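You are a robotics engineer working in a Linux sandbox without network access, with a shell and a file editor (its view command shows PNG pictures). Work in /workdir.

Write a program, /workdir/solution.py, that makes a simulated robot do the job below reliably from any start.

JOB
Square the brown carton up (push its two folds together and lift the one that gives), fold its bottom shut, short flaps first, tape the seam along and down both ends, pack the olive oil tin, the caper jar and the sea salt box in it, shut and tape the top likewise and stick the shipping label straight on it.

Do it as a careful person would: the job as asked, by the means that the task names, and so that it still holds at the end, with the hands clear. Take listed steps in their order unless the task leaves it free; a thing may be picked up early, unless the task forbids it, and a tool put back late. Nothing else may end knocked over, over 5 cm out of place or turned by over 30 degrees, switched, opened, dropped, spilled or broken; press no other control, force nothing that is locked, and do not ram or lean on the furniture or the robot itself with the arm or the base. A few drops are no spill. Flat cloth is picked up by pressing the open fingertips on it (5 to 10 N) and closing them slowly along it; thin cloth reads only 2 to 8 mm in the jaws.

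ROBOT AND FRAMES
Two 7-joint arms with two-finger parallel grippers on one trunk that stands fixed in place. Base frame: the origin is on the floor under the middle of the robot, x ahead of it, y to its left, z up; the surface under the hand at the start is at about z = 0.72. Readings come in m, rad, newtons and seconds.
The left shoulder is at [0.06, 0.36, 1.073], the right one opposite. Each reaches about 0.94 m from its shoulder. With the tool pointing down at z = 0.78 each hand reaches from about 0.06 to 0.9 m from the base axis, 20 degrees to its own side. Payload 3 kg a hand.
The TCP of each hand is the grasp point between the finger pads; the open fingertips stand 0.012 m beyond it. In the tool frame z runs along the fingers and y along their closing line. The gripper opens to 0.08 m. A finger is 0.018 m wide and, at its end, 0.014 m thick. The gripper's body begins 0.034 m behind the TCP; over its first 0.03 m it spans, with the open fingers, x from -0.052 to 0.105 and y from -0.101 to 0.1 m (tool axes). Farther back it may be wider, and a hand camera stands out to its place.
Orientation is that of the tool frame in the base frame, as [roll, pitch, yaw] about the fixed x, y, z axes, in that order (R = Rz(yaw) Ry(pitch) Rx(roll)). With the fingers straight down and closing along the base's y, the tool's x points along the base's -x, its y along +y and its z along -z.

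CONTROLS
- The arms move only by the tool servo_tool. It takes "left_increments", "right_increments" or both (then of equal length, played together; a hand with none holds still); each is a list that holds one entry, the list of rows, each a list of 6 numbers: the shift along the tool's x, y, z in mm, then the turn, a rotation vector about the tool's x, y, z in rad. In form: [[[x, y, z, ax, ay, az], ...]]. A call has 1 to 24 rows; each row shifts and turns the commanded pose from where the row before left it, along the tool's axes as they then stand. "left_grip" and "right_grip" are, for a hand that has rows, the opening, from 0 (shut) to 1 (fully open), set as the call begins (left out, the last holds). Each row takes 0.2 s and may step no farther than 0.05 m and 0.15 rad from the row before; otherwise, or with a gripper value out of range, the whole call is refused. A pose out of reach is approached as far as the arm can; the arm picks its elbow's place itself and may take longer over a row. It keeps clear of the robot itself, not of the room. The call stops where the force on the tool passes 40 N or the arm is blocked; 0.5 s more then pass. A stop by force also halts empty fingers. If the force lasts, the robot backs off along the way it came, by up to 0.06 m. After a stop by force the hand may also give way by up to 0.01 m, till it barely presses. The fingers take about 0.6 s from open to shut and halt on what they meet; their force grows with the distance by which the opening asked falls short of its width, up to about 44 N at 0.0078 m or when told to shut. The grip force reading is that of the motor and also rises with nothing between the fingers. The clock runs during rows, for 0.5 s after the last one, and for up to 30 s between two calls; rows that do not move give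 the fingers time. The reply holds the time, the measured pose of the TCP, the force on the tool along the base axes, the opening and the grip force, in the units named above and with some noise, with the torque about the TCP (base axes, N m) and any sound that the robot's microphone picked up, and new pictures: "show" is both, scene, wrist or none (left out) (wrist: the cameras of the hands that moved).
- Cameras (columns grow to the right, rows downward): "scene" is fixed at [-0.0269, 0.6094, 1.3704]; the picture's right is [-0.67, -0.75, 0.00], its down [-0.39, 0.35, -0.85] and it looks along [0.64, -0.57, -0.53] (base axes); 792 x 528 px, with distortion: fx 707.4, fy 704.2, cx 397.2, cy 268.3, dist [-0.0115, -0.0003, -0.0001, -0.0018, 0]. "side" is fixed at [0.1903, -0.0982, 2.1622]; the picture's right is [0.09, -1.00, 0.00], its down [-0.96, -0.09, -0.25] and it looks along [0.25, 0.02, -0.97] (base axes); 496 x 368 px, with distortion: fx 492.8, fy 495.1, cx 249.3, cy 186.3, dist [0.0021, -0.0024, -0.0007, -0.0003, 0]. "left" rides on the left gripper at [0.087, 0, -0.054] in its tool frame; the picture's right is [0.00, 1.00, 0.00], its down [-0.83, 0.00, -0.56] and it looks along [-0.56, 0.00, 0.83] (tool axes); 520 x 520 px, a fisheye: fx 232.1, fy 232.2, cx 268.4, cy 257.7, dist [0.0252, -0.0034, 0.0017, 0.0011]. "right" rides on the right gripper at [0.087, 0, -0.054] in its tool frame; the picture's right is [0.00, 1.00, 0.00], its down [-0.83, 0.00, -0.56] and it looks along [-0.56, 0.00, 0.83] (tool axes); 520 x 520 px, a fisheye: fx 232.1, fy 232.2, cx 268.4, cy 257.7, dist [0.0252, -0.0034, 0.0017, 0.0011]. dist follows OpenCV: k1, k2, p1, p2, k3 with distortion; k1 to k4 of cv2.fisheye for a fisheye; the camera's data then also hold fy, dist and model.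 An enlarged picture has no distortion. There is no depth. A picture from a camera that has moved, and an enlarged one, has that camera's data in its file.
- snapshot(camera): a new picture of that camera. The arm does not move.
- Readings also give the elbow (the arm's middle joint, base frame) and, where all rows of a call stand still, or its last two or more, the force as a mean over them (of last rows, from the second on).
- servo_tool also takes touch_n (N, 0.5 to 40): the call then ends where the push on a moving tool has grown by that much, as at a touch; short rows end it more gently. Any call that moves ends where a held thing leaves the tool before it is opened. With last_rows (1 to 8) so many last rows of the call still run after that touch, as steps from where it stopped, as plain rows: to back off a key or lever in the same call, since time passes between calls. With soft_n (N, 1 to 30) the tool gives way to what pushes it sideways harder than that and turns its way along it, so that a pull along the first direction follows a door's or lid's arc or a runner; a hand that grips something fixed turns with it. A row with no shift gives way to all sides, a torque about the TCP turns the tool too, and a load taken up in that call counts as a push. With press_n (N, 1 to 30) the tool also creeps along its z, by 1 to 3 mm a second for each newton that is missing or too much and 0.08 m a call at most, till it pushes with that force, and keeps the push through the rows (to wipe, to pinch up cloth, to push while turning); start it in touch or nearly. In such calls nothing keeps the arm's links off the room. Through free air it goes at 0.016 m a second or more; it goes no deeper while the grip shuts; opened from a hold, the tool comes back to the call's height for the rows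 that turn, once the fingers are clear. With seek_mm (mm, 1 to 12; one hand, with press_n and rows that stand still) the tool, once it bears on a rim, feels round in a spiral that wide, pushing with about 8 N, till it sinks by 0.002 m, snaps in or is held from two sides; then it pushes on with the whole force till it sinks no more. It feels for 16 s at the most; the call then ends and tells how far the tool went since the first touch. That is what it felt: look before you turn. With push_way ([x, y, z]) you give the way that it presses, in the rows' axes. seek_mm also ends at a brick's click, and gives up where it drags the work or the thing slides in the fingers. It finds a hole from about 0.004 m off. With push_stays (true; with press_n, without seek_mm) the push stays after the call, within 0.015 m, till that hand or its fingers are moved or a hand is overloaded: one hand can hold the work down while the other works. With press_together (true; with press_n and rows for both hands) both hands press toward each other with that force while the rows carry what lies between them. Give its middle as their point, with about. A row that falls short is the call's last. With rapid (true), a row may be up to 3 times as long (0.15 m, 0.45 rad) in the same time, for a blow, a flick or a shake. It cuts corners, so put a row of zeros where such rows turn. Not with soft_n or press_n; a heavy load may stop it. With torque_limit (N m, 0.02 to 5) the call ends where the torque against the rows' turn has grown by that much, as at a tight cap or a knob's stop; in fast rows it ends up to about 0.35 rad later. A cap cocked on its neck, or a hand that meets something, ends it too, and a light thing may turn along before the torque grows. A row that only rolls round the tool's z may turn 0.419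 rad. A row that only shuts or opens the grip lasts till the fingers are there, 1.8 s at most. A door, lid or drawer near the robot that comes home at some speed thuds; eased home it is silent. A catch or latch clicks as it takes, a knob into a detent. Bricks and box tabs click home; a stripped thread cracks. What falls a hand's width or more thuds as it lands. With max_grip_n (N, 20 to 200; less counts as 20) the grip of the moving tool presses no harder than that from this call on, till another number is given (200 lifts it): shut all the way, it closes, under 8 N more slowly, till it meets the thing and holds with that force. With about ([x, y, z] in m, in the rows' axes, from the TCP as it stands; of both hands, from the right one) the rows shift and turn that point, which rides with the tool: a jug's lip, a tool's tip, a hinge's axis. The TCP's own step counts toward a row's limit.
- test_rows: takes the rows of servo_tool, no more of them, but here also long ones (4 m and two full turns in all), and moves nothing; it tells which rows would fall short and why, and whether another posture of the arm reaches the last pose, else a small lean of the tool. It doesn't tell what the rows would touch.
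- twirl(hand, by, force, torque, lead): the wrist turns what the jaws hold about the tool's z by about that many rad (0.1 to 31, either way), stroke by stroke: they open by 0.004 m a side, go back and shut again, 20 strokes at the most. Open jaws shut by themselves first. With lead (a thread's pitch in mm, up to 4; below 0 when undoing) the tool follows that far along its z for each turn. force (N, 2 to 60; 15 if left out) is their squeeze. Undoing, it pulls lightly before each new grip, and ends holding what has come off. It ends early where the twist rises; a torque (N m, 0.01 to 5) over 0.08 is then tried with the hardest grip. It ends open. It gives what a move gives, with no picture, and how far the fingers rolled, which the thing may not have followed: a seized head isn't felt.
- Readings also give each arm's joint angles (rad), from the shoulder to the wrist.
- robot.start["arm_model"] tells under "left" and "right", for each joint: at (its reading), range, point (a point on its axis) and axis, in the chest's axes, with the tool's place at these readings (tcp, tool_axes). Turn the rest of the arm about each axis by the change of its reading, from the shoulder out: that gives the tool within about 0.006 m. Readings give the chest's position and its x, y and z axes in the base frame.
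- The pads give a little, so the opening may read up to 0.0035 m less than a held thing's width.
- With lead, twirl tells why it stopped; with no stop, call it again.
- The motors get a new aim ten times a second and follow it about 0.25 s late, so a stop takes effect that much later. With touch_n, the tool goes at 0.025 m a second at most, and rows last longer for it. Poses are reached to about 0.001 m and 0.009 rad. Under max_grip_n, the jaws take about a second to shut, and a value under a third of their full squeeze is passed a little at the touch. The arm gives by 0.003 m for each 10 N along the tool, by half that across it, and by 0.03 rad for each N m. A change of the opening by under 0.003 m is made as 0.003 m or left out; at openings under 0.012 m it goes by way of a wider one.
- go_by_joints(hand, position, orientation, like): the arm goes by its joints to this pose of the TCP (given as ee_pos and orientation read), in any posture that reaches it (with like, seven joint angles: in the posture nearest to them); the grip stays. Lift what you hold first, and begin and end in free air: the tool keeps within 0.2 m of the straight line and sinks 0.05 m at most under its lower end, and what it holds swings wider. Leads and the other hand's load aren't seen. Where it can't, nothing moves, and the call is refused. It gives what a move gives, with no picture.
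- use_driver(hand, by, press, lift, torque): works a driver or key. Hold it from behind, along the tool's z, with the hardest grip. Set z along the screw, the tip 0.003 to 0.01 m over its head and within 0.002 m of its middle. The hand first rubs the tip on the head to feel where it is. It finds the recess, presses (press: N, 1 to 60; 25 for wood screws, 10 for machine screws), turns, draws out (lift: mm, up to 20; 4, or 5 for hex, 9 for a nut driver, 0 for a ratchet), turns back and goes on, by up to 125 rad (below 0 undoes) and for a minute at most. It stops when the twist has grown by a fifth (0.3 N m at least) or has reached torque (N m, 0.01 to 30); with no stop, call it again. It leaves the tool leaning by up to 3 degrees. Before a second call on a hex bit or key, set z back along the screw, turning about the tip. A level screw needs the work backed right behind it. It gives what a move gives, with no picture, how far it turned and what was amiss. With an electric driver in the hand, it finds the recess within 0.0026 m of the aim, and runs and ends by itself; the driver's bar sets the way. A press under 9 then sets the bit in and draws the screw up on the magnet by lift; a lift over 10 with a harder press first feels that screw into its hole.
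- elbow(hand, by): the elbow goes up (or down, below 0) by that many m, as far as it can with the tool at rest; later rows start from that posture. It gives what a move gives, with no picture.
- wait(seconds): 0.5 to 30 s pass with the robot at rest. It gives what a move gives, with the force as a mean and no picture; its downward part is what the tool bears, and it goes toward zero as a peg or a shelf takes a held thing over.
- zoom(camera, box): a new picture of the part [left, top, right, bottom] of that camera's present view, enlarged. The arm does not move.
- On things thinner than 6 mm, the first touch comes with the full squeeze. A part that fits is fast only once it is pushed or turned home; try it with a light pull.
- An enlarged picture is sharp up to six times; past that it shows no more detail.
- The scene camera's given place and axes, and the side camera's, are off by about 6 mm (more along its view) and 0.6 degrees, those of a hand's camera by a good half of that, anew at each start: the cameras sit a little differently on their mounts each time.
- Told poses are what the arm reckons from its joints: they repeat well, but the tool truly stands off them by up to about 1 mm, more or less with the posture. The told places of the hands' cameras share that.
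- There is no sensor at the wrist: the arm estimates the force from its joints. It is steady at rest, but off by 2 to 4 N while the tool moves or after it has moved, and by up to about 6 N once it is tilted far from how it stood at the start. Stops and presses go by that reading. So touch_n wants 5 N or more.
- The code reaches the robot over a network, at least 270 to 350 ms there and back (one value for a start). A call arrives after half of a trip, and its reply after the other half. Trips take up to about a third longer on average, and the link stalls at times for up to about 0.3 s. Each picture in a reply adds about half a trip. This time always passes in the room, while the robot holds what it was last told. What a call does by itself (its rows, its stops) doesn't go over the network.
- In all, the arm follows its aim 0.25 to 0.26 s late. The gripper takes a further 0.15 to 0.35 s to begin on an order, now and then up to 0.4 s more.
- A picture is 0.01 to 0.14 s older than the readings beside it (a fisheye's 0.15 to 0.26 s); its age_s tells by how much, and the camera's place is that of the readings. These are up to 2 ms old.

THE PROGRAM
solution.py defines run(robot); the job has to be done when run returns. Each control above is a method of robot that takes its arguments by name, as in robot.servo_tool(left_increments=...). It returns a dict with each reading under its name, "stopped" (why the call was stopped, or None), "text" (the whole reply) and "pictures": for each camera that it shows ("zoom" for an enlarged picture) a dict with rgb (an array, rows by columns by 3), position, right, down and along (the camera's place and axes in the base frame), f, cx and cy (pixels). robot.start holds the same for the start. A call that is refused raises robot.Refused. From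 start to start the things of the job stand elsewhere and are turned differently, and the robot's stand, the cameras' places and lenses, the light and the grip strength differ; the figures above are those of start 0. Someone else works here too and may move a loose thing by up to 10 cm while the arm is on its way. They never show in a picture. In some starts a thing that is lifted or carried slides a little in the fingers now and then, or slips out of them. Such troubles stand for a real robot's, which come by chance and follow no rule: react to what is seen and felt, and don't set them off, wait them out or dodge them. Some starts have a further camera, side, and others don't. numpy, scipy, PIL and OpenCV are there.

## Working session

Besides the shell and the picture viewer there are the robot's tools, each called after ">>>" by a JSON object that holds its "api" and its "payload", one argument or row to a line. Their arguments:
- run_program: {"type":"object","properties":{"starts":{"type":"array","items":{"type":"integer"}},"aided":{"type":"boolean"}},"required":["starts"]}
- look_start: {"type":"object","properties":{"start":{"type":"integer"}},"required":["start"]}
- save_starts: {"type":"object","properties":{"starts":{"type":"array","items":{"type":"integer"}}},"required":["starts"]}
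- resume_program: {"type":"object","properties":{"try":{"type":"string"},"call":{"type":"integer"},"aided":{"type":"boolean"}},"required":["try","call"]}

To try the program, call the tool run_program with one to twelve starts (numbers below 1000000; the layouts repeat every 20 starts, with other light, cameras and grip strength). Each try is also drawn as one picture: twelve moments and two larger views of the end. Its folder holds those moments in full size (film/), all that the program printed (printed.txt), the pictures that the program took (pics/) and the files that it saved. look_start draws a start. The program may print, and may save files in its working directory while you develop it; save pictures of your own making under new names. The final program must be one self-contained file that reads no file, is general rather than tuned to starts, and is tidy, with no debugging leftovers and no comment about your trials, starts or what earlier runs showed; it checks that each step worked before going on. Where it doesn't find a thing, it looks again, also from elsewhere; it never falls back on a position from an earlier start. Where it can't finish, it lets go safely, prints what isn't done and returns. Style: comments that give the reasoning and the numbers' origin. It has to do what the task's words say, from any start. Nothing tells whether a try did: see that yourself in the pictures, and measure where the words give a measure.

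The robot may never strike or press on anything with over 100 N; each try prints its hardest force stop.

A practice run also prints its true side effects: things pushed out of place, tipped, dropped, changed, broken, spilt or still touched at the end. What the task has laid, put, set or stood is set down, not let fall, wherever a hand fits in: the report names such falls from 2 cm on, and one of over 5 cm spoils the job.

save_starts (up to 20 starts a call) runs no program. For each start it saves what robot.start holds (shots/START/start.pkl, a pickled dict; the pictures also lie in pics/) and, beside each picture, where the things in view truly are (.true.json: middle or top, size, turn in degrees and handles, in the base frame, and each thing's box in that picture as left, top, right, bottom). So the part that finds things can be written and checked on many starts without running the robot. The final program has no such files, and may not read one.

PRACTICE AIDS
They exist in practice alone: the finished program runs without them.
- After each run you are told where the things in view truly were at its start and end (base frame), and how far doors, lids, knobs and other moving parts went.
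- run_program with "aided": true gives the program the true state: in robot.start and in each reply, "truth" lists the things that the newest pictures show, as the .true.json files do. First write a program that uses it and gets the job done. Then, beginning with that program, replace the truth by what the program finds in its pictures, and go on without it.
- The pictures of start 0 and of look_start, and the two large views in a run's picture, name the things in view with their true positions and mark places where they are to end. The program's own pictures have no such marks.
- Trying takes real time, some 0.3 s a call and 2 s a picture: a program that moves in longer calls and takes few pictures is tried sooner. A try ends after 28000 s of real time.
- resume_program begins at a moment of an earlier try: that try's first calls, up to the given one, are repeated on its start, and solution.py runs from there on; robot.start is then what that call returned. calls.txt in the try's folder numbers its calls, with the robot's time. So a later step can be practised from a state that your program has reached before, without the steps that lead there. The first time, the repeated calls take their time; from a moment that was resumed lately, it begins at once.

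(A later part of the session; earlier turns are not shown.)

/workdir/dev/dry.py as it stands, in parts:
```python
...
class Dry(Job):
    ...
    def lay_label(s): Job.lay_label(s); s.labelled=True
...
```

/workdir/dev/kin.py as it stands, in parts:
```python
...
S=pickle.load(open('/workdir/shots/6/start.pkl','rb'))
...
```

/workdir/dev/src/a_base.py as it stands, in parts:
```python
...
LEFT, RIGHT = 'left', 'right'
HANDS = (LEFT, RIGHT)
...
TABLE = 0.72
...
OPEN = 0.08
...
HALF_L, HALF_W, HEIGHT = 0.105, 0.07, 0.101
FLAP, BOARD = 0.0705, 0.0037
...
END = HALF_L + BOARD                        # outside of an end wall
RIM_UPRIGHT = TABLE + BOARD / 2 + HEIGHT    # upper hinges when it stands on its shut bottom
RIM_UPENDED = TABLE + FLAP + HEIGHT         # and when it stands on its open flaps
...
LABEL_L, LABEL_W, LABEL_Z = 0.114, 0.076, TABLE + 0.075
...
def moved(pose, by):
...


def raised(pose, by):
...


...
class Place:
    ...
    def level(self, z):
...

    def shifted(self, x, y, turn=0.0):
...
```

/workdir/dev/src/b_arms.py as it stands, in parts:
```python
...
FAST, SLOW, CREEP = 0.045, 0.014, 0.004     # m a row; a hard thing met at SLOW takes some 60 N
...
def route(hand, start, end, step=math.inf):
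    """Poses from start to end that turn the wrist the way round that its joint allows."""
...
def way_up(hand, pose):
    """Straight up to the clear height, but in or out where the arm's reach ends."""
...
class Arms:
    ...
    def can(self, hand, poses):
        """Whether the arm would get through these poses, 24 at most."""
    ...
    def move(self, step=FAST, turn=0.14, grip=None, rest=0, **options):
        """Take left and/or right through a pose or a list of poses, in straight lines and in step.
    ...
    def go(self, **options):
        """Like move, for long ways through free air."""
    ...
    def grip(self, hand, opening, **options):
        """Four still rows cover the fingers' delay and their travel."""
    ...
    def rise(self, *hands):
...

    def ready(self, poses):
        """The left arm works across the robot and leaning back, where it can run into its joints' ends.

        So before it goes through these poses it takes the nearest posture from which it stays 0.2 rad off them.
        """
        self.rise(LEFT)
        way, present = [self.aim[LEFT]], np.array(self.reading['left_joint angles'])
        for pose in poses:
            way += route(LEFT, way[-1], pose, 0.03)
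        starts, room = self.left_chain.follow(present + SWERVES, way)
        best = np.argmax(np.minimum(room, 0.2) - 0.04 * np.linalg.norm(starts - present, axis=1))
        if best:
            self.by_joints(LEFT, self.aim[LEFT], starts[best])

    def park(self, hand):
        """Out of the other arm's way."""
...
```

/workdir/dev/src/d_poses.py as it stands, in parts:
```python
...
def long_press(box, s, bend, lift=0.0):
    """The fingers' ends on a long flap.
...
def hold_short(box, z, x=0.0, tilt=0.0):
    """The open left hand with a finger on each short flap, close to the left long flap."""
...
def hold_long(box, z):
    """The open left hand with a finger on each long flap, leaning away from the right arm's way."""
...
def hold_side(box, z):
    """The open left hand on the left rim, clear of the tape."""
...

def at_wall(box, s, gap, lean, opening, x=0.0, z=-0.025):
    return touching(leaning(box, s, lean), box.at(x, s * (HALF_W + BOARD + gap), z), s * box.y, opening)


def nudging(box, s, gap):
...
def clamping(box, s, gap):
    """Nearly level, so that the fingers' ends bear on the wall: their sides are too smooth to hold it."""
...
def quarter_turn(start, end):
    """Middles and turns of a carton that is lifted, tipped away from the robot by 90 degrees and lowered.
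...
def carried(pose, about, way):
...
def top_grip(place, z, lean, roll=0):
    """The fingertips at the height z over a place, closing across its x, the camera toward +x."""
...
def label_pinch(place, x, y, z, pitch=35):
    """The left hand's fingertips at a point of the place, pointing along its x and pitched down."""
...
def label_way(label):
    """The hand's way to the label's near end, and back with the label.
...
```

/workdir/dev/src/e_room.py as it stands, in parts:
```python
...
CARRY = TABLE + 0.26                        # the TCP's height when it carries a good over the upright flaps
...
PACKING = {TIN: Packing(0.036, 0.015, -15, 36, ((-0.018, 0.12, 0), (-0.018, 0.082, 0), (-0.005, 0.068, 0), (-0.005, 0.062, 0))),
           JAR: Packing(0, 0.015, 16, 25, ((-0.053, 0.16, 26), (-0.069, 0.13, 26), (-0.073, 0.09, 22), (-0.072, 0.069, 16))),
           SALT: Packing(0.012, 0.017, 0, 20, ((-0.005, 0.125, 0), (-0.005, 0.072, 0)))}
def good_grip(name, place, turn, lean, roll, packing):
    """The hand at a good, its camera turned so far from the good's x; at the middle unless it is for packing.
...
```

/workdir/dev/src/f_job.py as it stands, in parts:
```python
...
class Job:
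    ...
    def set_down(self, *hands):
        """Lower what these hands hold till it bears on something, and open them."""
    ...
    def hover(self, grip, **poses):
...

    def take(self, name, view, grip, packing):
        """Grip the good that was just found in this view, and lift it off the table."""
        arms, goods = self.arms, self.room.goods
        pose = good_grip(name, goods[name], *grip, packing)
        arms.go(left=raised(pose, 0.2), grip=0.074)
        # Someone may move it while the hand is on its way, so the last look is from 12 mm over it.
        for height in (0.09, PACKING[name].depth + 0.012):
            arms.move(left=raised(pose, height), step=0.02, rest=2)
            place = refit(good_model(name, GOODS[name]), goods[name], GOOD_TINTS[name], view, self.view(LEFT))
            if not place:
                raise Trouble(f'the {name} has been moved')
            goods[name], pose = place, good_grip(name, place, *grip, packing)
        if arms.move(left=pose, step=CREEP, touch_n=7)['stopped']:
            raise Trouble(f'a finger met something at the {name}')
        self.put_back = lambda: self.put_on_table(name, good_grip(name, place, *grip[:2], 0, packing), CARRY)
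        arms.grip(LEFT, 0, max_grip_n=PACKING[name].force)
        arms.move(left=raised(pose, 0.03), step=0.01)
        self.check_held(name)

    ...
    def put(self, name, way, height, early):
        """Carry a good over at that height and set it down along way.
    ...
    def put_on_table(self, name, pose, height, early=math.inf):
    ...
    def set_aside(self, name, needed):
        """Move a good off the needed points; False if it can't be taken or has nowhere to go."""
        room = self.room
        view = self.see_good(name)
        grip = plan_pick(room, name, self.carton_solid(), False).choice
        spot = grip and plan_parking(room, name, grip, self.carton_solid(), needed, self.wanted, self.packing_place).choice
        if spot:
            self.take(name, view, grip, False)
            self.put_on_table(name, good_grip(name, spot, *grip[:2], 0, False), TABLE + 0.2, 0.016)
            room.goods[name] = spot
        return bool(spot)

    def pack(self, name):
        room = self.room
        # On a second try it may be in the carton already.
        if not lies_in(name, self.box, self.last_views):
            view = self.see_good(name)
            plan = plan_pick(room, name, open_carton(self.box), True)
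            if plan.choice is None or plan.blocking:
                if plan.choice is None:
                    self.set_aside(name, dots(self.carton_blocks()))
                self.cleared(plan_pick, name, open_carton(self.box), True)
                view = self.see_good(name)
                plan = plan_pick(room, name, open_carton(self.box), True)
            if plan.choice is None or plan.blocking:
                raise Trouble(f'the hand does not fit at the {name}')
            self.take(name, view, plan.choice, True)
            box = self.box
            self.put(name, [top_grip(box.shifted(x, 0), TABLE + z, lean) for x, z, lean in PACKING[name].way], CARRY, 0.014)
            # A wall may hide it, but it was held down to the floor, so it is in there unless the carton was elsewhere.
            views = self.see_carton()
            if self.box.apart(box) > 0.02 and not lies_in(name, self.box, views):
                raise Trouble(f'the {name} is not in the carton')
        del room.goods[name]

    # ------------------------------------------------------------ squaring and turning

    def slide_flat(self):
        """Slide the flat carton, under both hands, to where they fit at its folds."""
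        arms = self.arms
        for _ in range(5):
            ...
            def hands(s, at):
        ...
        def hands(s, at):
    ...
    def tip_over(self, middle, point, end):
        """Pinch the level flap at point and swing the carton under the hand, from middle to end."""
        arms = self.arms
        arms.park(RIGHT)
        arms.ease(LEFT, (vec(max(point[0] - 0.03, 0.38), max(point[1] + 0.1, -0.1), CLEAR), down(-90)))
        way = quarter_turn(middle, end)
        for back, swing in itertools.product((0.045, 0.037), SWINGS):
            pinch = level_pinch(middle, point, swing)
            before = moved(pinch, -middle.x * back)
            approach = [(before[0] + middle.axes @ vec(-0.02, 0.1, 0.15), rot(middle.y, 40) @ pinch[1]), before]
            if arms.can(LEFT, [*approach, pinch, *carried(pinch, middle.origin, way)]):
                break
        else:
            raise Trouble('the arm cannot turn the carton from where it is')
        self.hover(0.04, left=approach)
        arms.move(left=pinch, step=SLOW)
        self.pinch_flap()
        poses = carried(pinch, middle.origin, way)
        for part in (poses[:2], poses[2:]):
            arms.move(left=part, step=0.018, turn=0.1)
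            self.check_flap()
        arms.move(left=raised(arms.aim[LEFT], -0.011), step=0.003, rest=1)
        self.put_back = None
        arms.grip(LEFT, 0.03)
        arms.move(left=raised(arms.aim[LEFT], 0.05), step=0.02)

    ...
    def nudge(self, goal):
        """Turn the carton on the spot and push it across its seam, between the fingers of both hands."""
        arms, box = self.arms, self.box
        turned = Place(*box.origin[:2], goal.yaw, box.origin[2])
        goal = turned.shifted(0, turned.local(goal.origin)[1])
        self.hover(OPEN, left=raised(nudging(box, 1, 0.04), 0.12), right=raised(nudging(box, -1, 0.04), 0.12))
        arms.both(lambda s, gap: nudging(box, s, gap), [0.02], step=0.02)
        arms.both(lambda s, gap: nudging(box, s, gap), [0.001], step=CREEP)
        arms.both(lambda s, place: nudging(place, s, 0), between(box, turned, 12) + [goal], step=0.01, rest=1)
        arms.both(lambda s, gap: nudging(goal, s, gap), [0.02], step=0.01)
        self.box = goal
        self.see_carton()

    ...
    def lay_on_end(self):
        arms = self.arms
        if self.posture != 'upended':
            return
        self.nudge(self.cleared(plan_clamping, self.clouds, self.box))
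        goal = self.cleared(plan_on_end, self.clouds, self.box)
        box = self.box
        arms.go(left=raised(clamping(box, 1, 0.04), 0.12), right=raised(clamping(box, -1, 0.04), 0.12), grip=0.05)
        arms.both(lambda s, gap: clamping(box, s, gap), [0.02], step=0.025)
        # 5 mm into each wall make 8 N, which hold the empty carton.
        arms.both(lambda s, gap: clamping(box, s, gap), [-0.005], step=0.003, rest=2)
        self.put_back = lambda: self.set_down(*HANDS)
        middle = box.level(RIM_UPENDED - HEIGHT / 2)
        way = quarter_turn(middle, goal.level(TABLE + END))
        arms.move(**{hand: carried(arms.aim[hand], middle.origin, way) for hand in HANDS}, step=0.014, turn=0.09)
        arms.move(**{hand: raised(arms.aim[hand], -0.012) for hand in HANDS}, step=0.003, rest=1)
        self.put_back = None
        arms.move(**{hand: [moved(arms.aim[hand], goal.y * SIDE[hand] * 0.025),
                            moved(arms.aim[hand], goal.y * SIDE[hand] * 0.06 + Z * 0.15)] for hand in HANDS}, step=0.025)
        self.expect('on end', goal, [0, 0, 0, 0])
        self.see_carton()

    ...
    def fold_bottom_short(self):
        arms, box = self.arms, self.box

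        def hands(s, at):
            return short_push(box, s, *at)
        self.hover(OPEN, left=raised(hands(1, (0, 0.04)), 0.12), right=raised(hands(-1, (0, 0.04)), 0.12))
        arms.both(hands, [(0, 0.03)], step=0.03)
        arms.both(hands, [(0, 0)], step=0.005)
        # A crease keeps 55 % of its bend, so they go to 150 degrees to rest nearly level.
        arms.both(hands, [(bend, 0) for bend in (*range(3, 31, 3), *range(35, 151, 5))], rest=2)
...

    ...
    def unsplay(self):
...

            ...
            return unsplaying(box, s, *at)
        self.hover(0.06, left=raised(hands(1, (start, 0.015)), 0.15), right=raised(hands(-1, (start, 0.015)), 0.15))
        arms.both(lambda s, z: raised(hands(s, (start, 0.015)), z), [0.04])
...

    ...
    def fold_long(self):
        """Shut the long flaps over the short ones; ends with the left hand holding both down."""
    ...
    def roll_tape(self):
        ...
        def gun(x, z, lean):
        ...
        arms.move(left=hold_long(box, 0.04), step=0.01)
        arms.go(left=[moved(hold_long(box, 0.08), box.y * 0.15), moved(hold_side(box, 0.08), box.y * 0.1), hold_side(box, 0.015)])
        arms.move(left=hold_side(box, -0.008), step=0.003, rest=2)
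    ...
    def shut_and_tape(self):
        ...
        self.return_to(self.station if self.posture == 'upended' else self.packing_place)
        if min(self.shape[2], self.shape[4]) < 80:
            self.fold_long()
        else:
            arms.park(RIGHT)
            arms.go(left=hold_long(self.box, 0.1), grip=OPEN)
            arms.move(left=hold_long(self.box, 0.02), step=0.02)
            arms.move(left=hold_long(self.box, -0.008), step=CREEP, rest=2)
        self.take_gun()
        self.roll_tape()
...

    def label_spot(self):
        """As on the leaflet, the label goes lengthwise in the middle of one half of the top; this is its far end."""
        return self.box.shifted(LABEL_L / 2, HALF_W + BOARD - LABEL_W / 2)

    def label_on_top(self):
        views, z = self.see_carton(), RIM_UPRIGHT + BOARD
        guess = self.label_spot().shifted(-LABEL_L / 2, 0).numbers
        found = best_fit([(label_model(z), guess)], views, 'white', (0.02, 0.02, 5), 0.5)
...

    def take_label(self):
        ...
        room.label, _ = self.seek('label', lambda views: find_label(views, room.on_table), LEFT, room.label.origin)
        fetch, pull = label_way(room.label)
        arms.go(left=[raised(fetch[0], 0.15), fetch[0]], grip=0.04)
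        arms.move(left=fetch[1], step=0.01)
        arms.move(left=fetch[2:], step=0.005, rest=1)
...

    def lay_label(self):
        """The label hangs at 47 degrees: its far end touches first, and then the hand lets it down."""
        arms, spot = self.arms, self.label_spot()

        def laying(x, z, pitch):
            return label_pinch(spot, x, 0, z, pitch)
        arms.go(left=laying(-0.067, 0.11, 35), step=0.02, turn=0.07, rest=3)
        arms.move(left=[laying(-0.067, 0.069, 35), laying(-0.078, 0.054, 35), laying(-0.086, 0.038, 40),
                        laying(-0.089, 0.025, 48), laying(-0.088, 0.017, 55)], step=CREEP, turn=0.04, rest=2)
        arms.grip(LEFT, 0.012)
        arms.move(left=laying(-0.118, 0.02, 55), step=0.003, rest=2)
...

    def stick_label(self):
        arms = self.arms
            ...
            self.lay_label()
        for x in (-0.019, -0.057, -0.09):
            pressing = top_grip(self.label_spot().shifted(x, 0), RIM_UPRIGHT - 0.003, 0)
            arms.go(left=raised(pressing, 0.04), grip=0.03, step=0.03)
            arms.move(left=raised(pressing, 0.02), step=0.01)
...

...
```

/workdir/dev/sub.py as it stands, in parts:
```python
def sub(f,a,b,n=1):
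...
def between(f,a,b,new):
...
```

```bash
cd /workdir/dev; cat dry.py; cat src/z_debug.py
```

```text
"""kinematic dry run of the real Job code: python dry.py seed layouts..."""
import os
os.environ['OPENBLAS_NUM_THREADS']=os.environ['OMP_NUM_THREADS']='1'
import sys,glob,pickle,time,traceback
import aik, kin
from kin import ARM
exec(''.join(open(f).read() for f in sorted(glob.glob('/workdir/dev/src/[a-f]_*.py'))))
from multiprocessing import Pool
ROOMS=pickle.load(open('/workdir/dev/rooms.pkl','rb')); CL=Clouds(); Clouds=lambda:CL
def fp(p): return '(%.0f,%.0f,%.0f)'%(p.origin[0]*1000,p.origin[1]*1000,p.yaw)
def nr(h,pose,q0):
    q,E,m=aik.sols(h,*pose,300); return q[((q-q0)**2).sum(1).argmin()] if len(q) else None
def step(a,p,R,q):
    for k in range(4):
        p0,R0,P,W=a.fk(q); M=R@R0.T; e=np.r_[p-p0,0.15*np.array((M[2,1]-M[1,2],M[0,2]-M[2,0],M[1,0]-M[0,1]))]
        if np.abs(e).max()<3e-4: break
        J=np.r_[np.cross(W,p0-P).T,0.3*W.T]
        for _ in range(2):
            d=J.T@np.linalg.solve(J@J.T+1e-4*np.eye(6),e); d*=min(1,0.3/(np.abs(d).max()+1e-9))
            hit=(q+d<a.lim[:,0])|(q+d>a.lim[:,1])
            if not hit.any(): break
            J[:,hit]=0
        q=np.clip(q+d,a.lim[:,0],a.lim[:,1])
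    return q,np.linalg.norm(e)
class Fake:
    class Refused(Exception): pass
    def __init__(s):
        s.q={h:ARM[h].at.copy() for h in HANDS}; s.cmd={h:ARM[h].fk(s.q[h])[:2] for h in HANDS}; s.open={h:OPEN for h in HANDS}; s.notes={}; s.stage=0; s.watch=None
    def reply(s,text='heard: rip snap'):
        r=dict(text=text,stopped=None)
        for h in HANDS:
            p,R=s.cmd[h]; r.update({h+'_ee_pos':p,h+'_orientation':Rotation.from_matrix(R).as_euler('xyz'),h+'_opening':s.open[h],h+'_contact_force':np.zeros(3),h+'_finger_force':30,h+'_joint angles':s.q[h]})
        return r
    def wait(s,**k): return s.reply()
    def where(s):
        f=[x for x in traceback.extract_stack() if x.filename=='<string>' and x.name in vars(Job)]; return f'{s.stage}:{f[-1].name}:{f[-1].lineno}' if f else '?'
    def note(s,kind,v,extra):
        k=(s.where(),kind)
        if k not in s.notes or v<s.notes[k][0]: s.notes[k]=(v,extra)
    def play(s,k,real):
        q=dict(s.q); cmd=dict(s.cmd); hs=[h for h in HANDS if h+'_increments' in k]; worst=0
        for i in range(len(k[hs[0]+'_increments'][0])):
            for h in hs:
                row=np.array(k[h+'_increments'][0][i]); p0,R0=cmd[h]; n=int(max(np.linalg.norm(row[:3])/15,np.linalg.norm(row[3:])/0.06))+1
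                for j in range(1,n+1):
                    cmd[h]=p0+R0@row[:3]/1000*j/n,R0@Rotation.from_rotvec(row[3:]*j/n).as_matrix(); q[h],e=step(ARM[h],*cmd[h],q[h])
                worst=max(worst,e)
                if real:
                    m=ARM[h].margin(q[h])
                    if e>0.003: s.note(h[0]+' SHORT',-e*1000,'j%d %s'%(m.argmin()+1,q[h].round(1)))
                    elif m.min()<0.06: s.note(h[0]+' limit',m.min()*100,'j%d %s'%(m.argmin()+1,q[h].round(1)))
                    if i%3==0:
                        g=aik.selfgap(h,q[h])
                        if g[0]<0.015: s.note(h[0]+' self',g[0]*1000,g[1])
            if real and i%3==0:
                g=aik.gap(q[LEFT],q[RIGHT])
                if g[0]<0.012 and not set(g[1].split('/'))<={'hand','cam'}: s.note('gap',g[0]*1000,g[1])
        if real: s.q,s.cmd=q,cmd
        if real and s.watch and s.watch(s.where()): print(s.where(),*[f'{h[0]} {(cmd[h][0]*1000).round()} {q[h].round(2)}' for h in hs])
        return worst
    def servo_tool(s,**k):
        s.play(k,True)
        for h in HANDS:
            if h+'_grip' in k: s.open[h]=k[h+'_grip']*OPEN or (0.022 if h==RIGHT else 0.001)
        return s.reply()
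    def test_rows(s,**k): return s.reply('fall short' if s.play(k,False)>0.003 else '')
    def go_by_joints(s,hand,position,orientation,like):
        pose=np.array(position),Rotation.from_euler('xyz',orientation).as_matrix(); q=nr(hand,pose,np.array(like))
        if q is None: s.note('REFUSED',0,str(pose[0].round(2))); raise s.Refused('no')
        q0=s.q[hand]; s.q[hand],s.cmd[hand]=q,pose
        g=min(aik.gap(*[{**s.q,hand:q0+(q-q0)*t}[h] for h in HANDS]) for t in (.25,.5,.75,1))
        if g[0]<0.012: s.note('jgap',g[0]*1000,g[1])
        return s.reply()
lies_in=lambda *a:False; refit=lambda model,place,*a:place; spout_ahead=lambda p,v:p; tape_cover=lambda *a:(1,.06,.06)
class Dry(Job):
    def view(s,h): return None
    def check_carton(s,*h): pass
    def check_flap(s): pass
    def check_held(s,n): pass
    def see_carton(s,hands=HANDS,views=None):
        corners=dots(s.carton_blocks(),1)
        if not views: s.views_round(vec(*corners.mean(0)[:2],np.clip(corners[:,2].max(),TABLE+0.05,RIM_UPENDED)),hands)
        n=s.rng.normal(size=3)*s.noise*(1 if s.arms.robot.stage in(2,4,6,7) or s.shape[0]>50 else 0.3*(s.posture!='lying'))
        s.box=Place(*(s.box.numbers+n*(.006,.006,2)),s.box.origin[2])
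    def seek(s,what,find,hand,near,wide=False):
        p={'tape gun':s.room.gun,'label':s.room.label}.get(what) or s.room.goods[what]
        return Job.seek(s,what,lambda v:p,hand,near,wide)
    def label_on_top(s):
        s.see_carton(); return s.box if s.labelled else None
    def lay_label(s): Job.lay_label(s); s.labelled=True
    def survey(s):
        r=ROOMS[s.i]; s.room=room=Room(*r['edges']); room.gun=Place(*r['gun'],GUN_Z); room.label=Place(*r['label'],LABEL_Z); room.leaflet=r['leaflet']
        room.goods={n:Place(*p) for n,p in r['goods'].items()}; s.expect('lying',Place(*r['flat']),[2]); s.see_carton()
        bottom,top=plan_bottom(room,CL),plan_top(room,CL); s.station,s.packing_place=bottom.choice,top.choice
        plans=bottom,top,plan_short_flaps(room,CL,s.station),plan_clamping(room,CL,s.station); s.wanted=np.vstack([p.points for p in plans if p.choice])
def one(a,watch=None,last=99):
    i,seed=a; robot=Fake(); robot.watch=watch; j=Dry(robot); j.i=i; j.rng=np.random.default_rng(seed*100+i); j.noise=float(seed>0); j.labelled=False; end=''
    for k,(name,st) in enumerate(j.steps()[:last]):
        robot.stage=k
        try: st()
        except Trouble as t: end=f'   FAIL {k} {t}'; break
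    return i,seed,robot.notes,end,fp(j.station)+fp(j.packing_place)
if __name__=='__main__':
    np.set_printoptions(linewidth=200,suppress=True)
    seeds=eval(sys.argv[1]); ks=[int(x) for x in sys.argv[2:]] or range(20); by={}
    with Pool(8) as p:
        for i,seed,notes,end,st in p.imap(one,[(i,s) for s in seeds for i in ks]):
            if end: print(i,seed,st,end)
            for (w,kind),(v,x) in notes.items(): by.setdefault((w,kind),[]).append((v,i,seed,x))
    for (w,kind),l in sorted(by.items(),key=lambda x:int(x[0][0].split(':')[0])):
        l.sort(); print(w,kind,' '.join(f'{i}/{s}:{v:.0f}' for v,i,s,x in l[:7]),f'n={len(l)}',l[0][3])

# ================================================================ DEV ONLY
import sys, json, pickle, base64, traceback, time, zlib
np.set_printoptions(precision=1, suppress=True, linewidth=200)
class D: log=None; n=0; truth={}; first={}; pics=0; last=[]; t0=0
def print(*a):
    if D.log is None: D.log=open('log.txt','w')
    D.log.write(' '.join(str(x) for x in a)+'\n'); D.log.flush()
def fm(v,k=0): return '('+','.join(f'{x:.{k}f}' for x in v)+')'
def fp(p): return 'None' if p is None else ('(%.0f,%.0f,%.1f)'%(p.origin[0]*1000,p.origin[1]*1000,p.yaw) if isinstance(p,Place) else str(p))
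def enc(o):
    if isinstance(o,(Place,Eye,Room)): return {'__c':type(o).__name__,**{k:enc(v) for k,v in vars(o).items()}}
    if isinstance(o,dict): return {k:enc(v) for k,v in o.items()}
    if type(o) in (list,tuple): return type(o)(enc(v) for v in o)
    if isinstance(o,np.ndarray) and o.size>3000: return o.astype(np.float16)
    return o
def dec(o):
    if isinstance(o,dict) and '__c' in o:
        x=object.__new__(globals()[o['__c']]); vars(x).update({k:dec(v) for k,v in o.items() if k!='__c'}); return x
    if isinstance(o,dict): return {k:dec(v) for k,v in o.items()}
    if type(o) in (list,tuple): return type(o)(dec(v) for v in o)
    if isinstance(o,np.ndarray) and o.dtype==np.float16: return o.astype(float)
    return o
_call=Arms.call
def call(self,control,**kw):
    D.n+=1
    try: r=_call(self,control,**kw)
    except Trouble as t: D.n-=1; print('  REFUSED',str(t)[:200]); raise
    for t in r.get('truth',[]) or []: D.truth[t['name']]=t
    ex=[l for l in r['text'].split('\n') if l and not l.startswith(('clock','left_','right_','chest','camera','picture')) and 'joints allow' not in l and 'every row' not in l]
    if control in('snapshot','zoom'): ex=[l for l in ex if l.startswith('heard')]
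    ex=[l for l in ex if set(l[6:].replace(',',' ').split())!={'rip'}]
    if ex: print(f'  #{D.n}',control[:5],' | '.join(ex)[:260])
    if 'left_ee_pos' in r:
        with open('q.txt','a') as f:
            f.write(f"{D.n} {r['clock']:.0f} {control[:5]} "+' '.join(f"{h[0].upper()}{fm(np.array(r[h+'_ee_pos'])*1000)} F{fm(r[h+'_contact_force'])} o{r[h+'_opening']*1000:.1f} q{fm(r[h+'_joint angles'],2)}" for h in HANDS)+'\n')
        for h in HANDS:
            if np.linalg.norm(r[h+'_contact_force'])>26: print(f'  #{D.n} FORCE',h,fm(r[h+'_contact_force']))
    return r
Arms.call=call
_view=Job.view
def view(self,hand):
    old=D.truth; D.truth={}
    v=_view(self,hand); name=f'v{D.n:03d}{hand[0]}'; v.name=name; v.truth=D.truth; D.truth={**old,**D.truth}
    cv2.imwrite(name+'.png',v.picture['rgb'][...,::-1])
    json.dump({**{k:np.asarray(x).tolist() for k,x in v.picture.items() if k!='rgb'},'hand':hand,'mount':v.eye.mount.tolist(),'cast':v.eye.cast.tolist(),'level':v.eye.table_level,'truth':v.truth},open(name+'.json','w'))
    for n,t in v.truth.items():
        if n in (*GOODS,'red tape gun','brown carton') and 'centre' in t:
            if n in D.first and math.dist(D.first[n],t['centre'])>0.006 and n!='brown carton': print(f'  #{D.n} moved {n} {fm(np.array(D.first[n])*1000)}->{fm(np.array(t["centre"])*1000)} yaw{t["yaw"]} tilt{t["tilt"]}')
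            D.first[n]=t['centre']
    return v
Job.view=view
def carton_error(blocks,yaw,T,lying):
    walls=blocks[::3]; mid=walls[:,0]+walls[:,1:].sum(1)/2; es=[]
    for n in ('brown carton','brown carton back wall','brown carton left wall','brown carton right wall'):
        if n in T:
            d=mid-T[n]['centre']; es.append(d[np.argmin(np.linalg.norm(d,axis=1))])
    s='e'+fm(np.mean(es,0)*1000,1)+'max%.1f'%(np.linalg.norm(es,axis=1).max()*1000) if es else ''
    if 'brown carton' in T: s+=' dyaw%.1f'%wrap(yaw-T['brown carton']['yaw'],period=90)
    return s+' '+' '.join(''.join(w[0] if w!='back' else 'k' for w in k.split()[2:])+f"={T[k]['now']:.0f}" for k in sorted(T) if 'now' in T[k] and 'carton' in k and abs(T[k]['now'])>2.5 and 'back wall' not in k and 'right wall' not in k)
_locate=Job.locate
def locate(self,posture,guess,views):
    numbers,agree=_locate(self,posture,guess,views); T={k:t for v in views for k,t in v.truth.items()}
    with open('fits.txt','a') as f: f.write(json.dumps([[k for k,p in POSTURES.items() if p is posture][0],list(guess),[v.name for v in views],list(numbers),agree])+'\n')
    print(f'  #{D.n} see {fp(Place(*numbers[:3]))} d{fm((numbers-guess)[:2]*1000)} {fm(numbers[3:])} a{agree:.2f}',carton_error(posture.model(numbers),numbers[2],T,False))
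    return numbers,agree
Job.locate=locate
def thing_error(p,n):
    t=D.truth.get(n)
    if not p or not t or 'centre' not in t: return ''
    off={'red tape gun':('handles',7,0),'shipping label':('centre',0,90)}.get(n,('centre',0,0)); c=t[off[0]]; c=c[0] if off[0]=='handles' else c
    e=Place(c[0],c[1],t['yaw']+off[2]).local(p.origin)*1000
    return 'e(%.1f,%.1f,%.1f)'%(e[0]-off[1]+5.5*(n==TIN),e[1],0 if n==JAR else wrap(p.yaw-t['yaw']-off[2],period=360 if n in(TIN,'red tape gun') else 180))
def logged(name,thing=None):
    f=globals()[name]
    def g(*a,**k):
        t=time.process_time(); r=f(*a,**k); t=time.process_time()-t
        if isinstance(r,Plan): print(f'  {name} {fp(r.choice)} {r.blocking or ""} {t:.1f}s')
        else: n=thing or a[0]; print(f'  {name} {n[-3:]} {fp(r)}',thing_error(r,n))
        return r
    g.__name__=name; globals()[name]=g
for _n in [n for n in globals() if n.startswith('plan_')]+['find_good']: logged(_n)
_refit=refit
def refit(model,place,tint,a,b):
    ag=fit(model,place.numbers,(0.005,0.005,4),[b],tint); r=_refit(model,place,tint,a,b); n='red tape gun' if tint=='red' else tint if isinstance(tint,str) else SALT; print('  refit',b.name,fp(r),thing_error(r,n),'a%.2f d%.1f'%(ag[1],Place(*ag[0]).apart(place)*1000)); return r
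logged('find_gun','red tape gun'); logged('find_label','shipping label')
_cover=tape_cover
def tape_cover(box,views):
    r=_cover(box,views); print('  tape',fm(r,3),views[0].name); return r
_bare=bare_share
_check=Job.check_carton
def check_carton(self,*hands):
    global fit
    f=fit
    def g(model,guess,spread,views,*a,**k):
        n,agree=f(model,guess,spread,views,*a,**k); print('  hover',views[0].name,fm((n-guess)[:2]*1000,1),'%.1f a%.2f b%.2f'%(n[2]-guess[2],agree,_bare(model(guess),views))); return n,agree
    fit=g
    try: _check(self,*hands)
    finally: fit=f
Job.check_carton=check_carton
_lot=Job.label_on_top
def label_on_top(self):
    l=_lot(self); t=D.truth.get('shipping label',{})
    print('  label',l and (fm(self.box.local(l.origin)[:2]*1000,1),round(wrap(l.yaw-self.box.yaw,period=180),1)),t and 'true '+fm(self.box.local(t['centre'])*1000,1)+' %.0f tilt %s'%(wrap(t['yaw']+90-self.box.yaw,period=180),t['tilt'])); return l
Job.label_on_top=label_on_top
def gun_state(job,tag):
    t=[t for t in job.arms.call('snapshot',camera='scene').get('truth',[]) or [] if t['name']=='red tape gun']
    if t and 'handles' in t[0]:
        p,R=job.arms.pose(RIGHT); A=R@GUN_GRASP[1].T; o=p-A@GUN_GRASP[0]; r=job.arms.reading
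        print('  gun',tag,'handle',fm(A.T@(t[0]['handles'][0]-o)*1000-(7,0,0),1),'centre',fm(A.T@(t[0]['centre']-o)*1000,1),'ff%.0f o%.1f'%(r['right_finger_force'],r['right_opening']*1000))
_roll=Job.roll_tape
def roll_tape(self):
    gun_state(self,'lifted')
    try: _roll(self)
    finally: gun_state(self,'after')
Job.roll_tape=roll_tape
_do=Job.let_go
def let_go(self):
    D.pics+=1; print(f'  TROUBLE{D.pics} #{D.n}',''.join(f'{f.name}:{f.lineno} ' for f in traceback.extract_tb(sys.exc_info()[2])[1:]))
    for c in ('scene',*HANDS):
        r=self.arms.call('snapshot',camera=c); cv2.imwrite(f'y{D.pics}_{c}.png',r['pictures'][c]['rgb'][...,::-1])
    _do(self)
Job.let_go=let_go
def run(robot):
    job=Job(robot); first=0
    if 'RESUME' in globals():
        S=pickle.loads(zlib.decompress(base64.b64decode(RESUME))); first=S['k']; D.n+=S['n']; vars(job).update(dec(S['job'])); job.arms.aim=S['aim']
        if 9<=first<=11: job.see_carton()
    try:
        for k,(name,step) in enumerate(job.steps()):
            if k<first: continue
            if k>=globals().get('LAST',99): break
            pickle.dump(dict(k=k,n=D.n,aim=job.arms.aim,job=enc({a:v for a,v in vars(job).items() if a not in('arms','clouds','last_views')})),open(f'state{k}.pkl','wb'))
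            print(f"[{k}] {name} #{D.n} t{job.arms.reading['clock']:.0f}")
            job.do(name,step)
            if k==0:
                print('  cal',carton_error(job.carton_blocks(),job.box.yaw,D.truth,True),[fm(e.mount*1000,1) for e in job.eyes.values()],fp(job.box))
        print('DONE',f"t{job.arms.reading['clock']:.0f}")
    except Exception as e:
        print('FAILED',f'#{D.n}',repr(e)[:300]); print(''.join(f'{f.name}:{f.lineno} ' for f in traceback.extract_tb(e.__traceback__)))
        for c in ('scene',*HANDS): cv2.imwrite(f'z_{c}.png',robot.snapshot(camera=c)['pictures'][c]['rgb'][...,::-1])
```

```bash
cd /workdir/dev; cp -r src src_bak6; cat sub.py; cat > w1.py <<'EOF'
from sub import *
sub('b',"""        So before it goes through these poses it takes the nearest posture from which it stays 0.2 rad off them.
        \"\"\"
        self.rise(LEFT)
        way, present = [self.aim[LEFT]], np.array(self.reading['left_joint angles'])
        for pose in poses:
            way += route(LEFT, way[-1], pose, 0.03)
""","""        So before it goes through these poses and up again, it takes the nearest posture from which it stays 0.2 rad off them.
        \"\"\"
        self.rise(LEFT)
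        way, present = [self.aim[LEFT]], np.array(self.reading['left_joint angles'])
        for pose in (*poses, *way_up(LEFT, poses[-1])):
            way += route(LEFT, way[-1], pose, 0.03)
""")
sub('b',"def ready(self, poses):","def ready(self, *poses):")
# goods
sub('f','''    def take(self, name, view, grip, packing):
        """Grip the good that was just found in this view, and lift it off the table."""
        arms, goods = self.arms, self.room.goods
        pose = good_grip(name, goods[name], *grip, packing)
''','''    def take(self, name, view, grip, packing, goal):
        """Grip the good that was just found in this view, and lift it off the table; goal is where the hand will take it."""
        arms, goods = self.arms, self.room.goods
        pose = good_grip(name, goods[name], *grip, packing)
        arms.ready(raised(pose, 0.2), pose, raised(pose, 0.2), raised(goal, 0.18), goal)
''')
sub('f','''            self.take(name, view, grip, False)
            self.put_on_table(name, good_grip(name, spot, *grip[:2], 0, False), TABLE + 0.2, 0.016)
''','''            goal = good_grip(name, spot, *grip[:2], 0, False)
            self.take(name, view, grip, False, goal)
            self.put_on_table(name, goal, TABLE + 0.2, 0.016)
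''')
sub('f','''            self.take(name, view, plan.choice, True)
            box = self.box
            self.put(name, [top_grip(box.shifted(x, 0), TABLE + z, lean) for x, z, lean in PACKING[name].way], CARRY, 0.014)
''','''            box = self.box
            way = [top_grip(box.shifted(x, 0), TABLE + z, lean) for x, z, lean in PACKING[name].way]
            self.take(name, view, plan.choice, True, way[-1])
            self.put(name, way, CARRY, 0.014)
''')
sub('f','''            if arms.can(LEFT, [*approach, pinch, *carried(pinch, middle.origin, way)]):
                break
''','''            poses = carried(pinch, middle.origin, way)
            arms.ready(*approach, pinch, *poses)
            if arms.can(LEFT, [*approach, pinch, *poses]):
                break
''')
sub('f','''        poses = carried(pinch, middle.origin, way)
        for part in (poses[:2], poses[2:]):''','''        for part in (poses[:2], poses[2:]):''')
sub('f','''        self.hover(OPEN, left=raised(nudging(box, 1, 0.04), 0.12), right''','''        arms.ready(raised(nudging(box, 1, 0.04), 0.12), *(nudging(place, 1, 0) for place in (box, turned, goal)))
        self.hover(OPEN, left=raised(nudging(box, 1, 0.04), 0.12), right''')
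sub('f','''        box = self.box
        arms.go(left=raised(clamping(box, 1, 0.04), 0.12), right''','''        box = self.box
        middle = box.level(RIM_UPENDED - HEIGHT / 2)
        way = quarter_turn(middle, goal.level(TABLE + END))
        clamp = clamping(box, 1, 0)
        arms.ready(raised(clamping(box, 1, 0.04), 0.12), clamp, *carried(clamp, middle.origin, way))
        arms.go(left=raised(clamping(box, 1, 0.04), 0.12), right''')
sub('f','''        self.put_back = lambda: self.set_down(*HANDS)
        middle = box.level(RIM_UPENDED - HEIGHT / 2)
        way = quarter_turn(middle, goal.level(TABLE + END))
''','''        self.put_back = lambda: self.set_down(*HANDS)
''')
sub('f','''        self.hover(OPEN, left=raised(hands(1, (0, 0.04)), 0.12), right''','''        arms.ready(raised(hands(1, (0, 0.04)), 0.12), *(hands(1, (bend, 0)) for bend in (0, 90, 150, 50)))
        self.hover(OPEN, left=raised(hands(1, (0, 0.04)), 0.12), right''')
sub('f','''        self.hover(0.06, left=raised(hands(1, (start, 0.015)), 0.15), right''','''        arms.ready(raised(hands(1, (start, 0.015)), 0.15), *(hands(1, (bend, 0)) for bend in (start, 24, -24)))
        self.hover(0.06, left=raised(hands(1, (start, 0.015)), 0.15), right''')
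sub('f','''        if min(self.shape[2], self.shape[4]) < 80:
            self.fold_long()
        else:
            arms.park(RIGHT)
            arms.go(left=hold_long(self.box, 0.1), grip=OPEN)
            arms.move(left=hold_long(self.box, 0.02), step=0.02)
            arms.move(left=hold_long(self.box, -0.008), step=CREEP, rest=2)
''','''        box = self.box
        holds = hold_long(box, 0.1), hold_long(box, 0), *making_way(box)
        if min(self.shape[2], self.shape[4]) < 80:
            arms.ready(*(hold_short(box, z, 0.01, 18) for z in (0.12, 0)), *(hold_short(box, z) for z in (0, 0.12)),
                       *(long_press(box, 1, bend) for bend in (0, 38, 92, 38)), *holds)
            self.fold_long()
        else:
            arms.park(RIGHT)
            arms.ready(*holds)
            arms.go(left=holds[0], grip=OPEN)
            arms.move(left=hold_long(box, 0.02), step=0.02)
            arms.move(left=hold_long(box, -0.008), step=CREEP, rest=2)
''')
sub('f',"arms.go(left=[moved(hold_long(box, 0.08), box.y * 0.15), moved(hold_side(box, 0.08), box.y * 0.1), hold_side(box, 0.015)])","arms.go(left=making_way(box))")
sub('d','''def at_wall(''','''def making_way(box):
    """The left hand's way from the one hold to the other, round the gun."""
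    return [moved(hold_long(box, 0.08), box.y * 0.15), moved(hold_side(box, 0.08), box.y * 0.1), hold_side(box, 0.015)]


def at_wall(''')
# label
sub('f','''    def label_spot(self):
        """As on the leaflet, the label goes lengthwise in the middle of one half of the top; this is its far end."""
        return self.box.shifted(LABEL_L / 2, HALF_W + BOARD - LABEL_W / 2)

''','')
sub('f',"guess = self.label_spot().shifted(-LABEL_L / 2, 0).numbers","guess = label_spot(self.box).shifted(-LABEL_L / 2, 0).numbers")
sub('f','''        fetch, pull = label_way(room.label)
''','''        fetch, pull = label_way(room.label)
        arms.ready(raised(fetch[0], 0.15), *fetch, *pull, *sum(laying_way(self.box), []))
''')
between('f','    def lay_label(self):','    def stick_label(self):','''    def lay_label(self):
        arms = self.arms
        down_way, off_way = laying_way(self.box)
        arms.go(left=down_way[0], step=0.02, turn=0.07, rest=3)
        arms.move(left=down_way[1:], step=CREEP, turn=0.04, rest=2)
        arms.grip(LEFT, 0.012)
        arms.move(left=off_way[0], step=0.003, rest=2)
        arms.move(left=off_way[1:], step=0.01)

''')
sub('f','''        for x in (-0.019, -0.057, -0.09):
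            pressing = top_grip(self.label_spot().shifted(x, 0), RIM_UPRIGHT - 0.003, 0)
''','''        arms.ready(*label_presses(self.box))
        for pressing in label_presses(self.box):
''')
open('src/d_poses.py','a').write('''

def label_spot(box):
    """As on the leaflet, the label goes lengthwise in the middle of one half of the top; this is its far end."""
    return box.shifted(LABEL_L / 2, HALF_W + BOARD - LABEL_W / 2)


def laying_way(box):
    """The hand's way down with the label and off it. It hangs at 47 degrees, so its far end touches first."""
    def at(x, z, pitch):
        return label_pinch(label_spot(box), x, 0, z, pitch)
    return ([at(-0.067, 0.11, 35), at(-0.067, 0.069, 35), at(-0.078, 0.054, 35), at(-0.086, 0.038, 40),
             at(-0.089, 0.025, 48), at(-0.088, 0.017, 55)],
            [at(-0.118, 0.02, 55), at(-0.135, 0.035, 55), at(-0.135, 0.1, 70)])


def label_presses(box):
    return [top_grip(label_spot(box).shifted(x, 0), RIM_UPRIGHT - 0.003, 0) for x in (-0.019, -0.057, -0.09)]
''')
EOF
python w1.py; grep -n "ready" src/f_job.py | wc -l
python - <<'EOF'
s=open('/workdir/dev/dry.py').read()
s=s.replace("s.notes={}; s.stage=0","s.start=dict(arm_model=kin.S['arm_model']); s.notes={}; s.stage=0").replace("r=dict(text=text,stopped=None)","r={'text':text,'stopped':None,'chest position':(0,0,1.073)}").replace("Pool(8)","Pool(2)")
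open('/workdir/dev/dry.py','w').write(s)
EOF
time python dry.py "[0]" 0 9 2>&1 | tail -40
```

```text
def sub(f,a,b,n=1):
    f='/workdir/dev/src/'+{'a':'a_base','b':'b_arms','c':'c_vision','d':'d_poses','e':'e_room','f':'f_job','z':'z_debug'}[f]+'.py'
    s=open(f).read(); assert a in s,(f,a); assert n==0 or s.count(a)==1,(s.count(a),a); open(f,'w').write(s.replace(a,b))
def between(f,a,b,new):
    f='/workdir/dev/src/'+{'a':'a_base','b':'b_arms','c':'c_vision','d':'d_poses','e':'e_room','f':'f_job','z':'z_debug'}[f]+'.py'
    s=open(f).read(); assert s.count(a)==1,(s.count(a),a); i=s.index(a); j=s.index(b,i) if b else len(s); open(f,'w').write(s[:i]+new+s[j:])
12
7:hover:1649 l limit 9/0:3 n=1 j2 [-0.6 -1.7  2.   2.3  0.9 -0.4 -0.5]
7:tip_over:1877 l limit 9/0:4 n=1 j2 [-0.6 -1.7  2.   2.3  0.8 -0.4 -0.5]
7:pinch_flap:1851 l limit 9/0:5 n=1 j2 [-0.8 -1.7  2.   2.2  0.8 -0.5 -0.5]
7:tip_over:1880 l limit 9/0:4 n=1 j6 [-0.8 -1.4  1.8  2.3  0.6 -0.5 -0.6]
12:unsplay:2016 l limit 0/0:4 n=1 j7 [ 0.6  0.4  0.1  2.4 -2.2 -0.   2. ]
14:roll_tape:2164 l limit 0/0:2 n=1 j1 [ 2.8 -0.8 -2.1  2.3 -2.   0.5  1.5]
14:roll_tape:2165 l limit 0/0:0 n=1 j1 [ 2.9 -0.8 -2.1  2.2 -2.1  0.5  1.5]
14:roll_tape:2180 l limit 0/0:2 n=1 j1 [ 2.8 -0.8 -2.   2.3 -2.   0.5  1.5]
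15:lay_label:2232 l SHORT 9/0:-14 n=1 j2 [ 1.3  1.3 -0.4  0.6 -0.6  1.4  0.2]
15:lay_label:2233 l SHORT 9/0:-18 n=1 j2 [ 1.5  1.4 -0.9  0.6 -0.1  1.4  0.2]
15:lay_label:2234 l SHORT 9/0:-11 n=1 j2 [ 1.4  1.4 -0.6  0.6  0.   1.3  0.1]
15:lay_label:2235 l SHORT 9/0:-14 n=1 j2 [ 1.4  1.4 -0.6  0.6  0.   1.3  0.1]
15:lay_label:2236 l SHORT 9/0:-16 n=1 j2 [ 1.4  1.3 -0.6  0.6  0.   1.3  0.1]
15:stick_label:2246 l SHORT 9/0:-10 n=1 j4 [ 1.4  1.  -0.4  0.7  0.   1.5 -0. ]
15:stick_label:2246 REFUSED 9/0:0 n=1 [ 0.42 -0.33  1.1 ]
15:stick_label:2248 l SHORT 9/0:-18 n=1 j4 [ 1.   1.3 -0.   0.5  0.   1.3 -1.7]
15:stick_label:2249 l SHORT 9/0:-18 n=1 j2 [ 0.9  1.3 -0.   0.5  0.   1.3 -1.7]
15:stick_label:2250 l SHORT 9/0:-19 n=1 j2 [ 0.9  1.3 -0.   0.5  0.   1.3 -1.7]
15:stick_label:2251 l SHORT 9/0:-18 n=1 j2 [ 0.9  1.3 -0.   0.5  0.   1.3 -1.7]
15:views_round:1572 l SHORT 9/0:-8 n=1 j4 [ 1.   1.  -0.   0.6  0.   1.6 -1.6]
real	0m26.061s
user	0m44.936s
sys	0m1.369s
```

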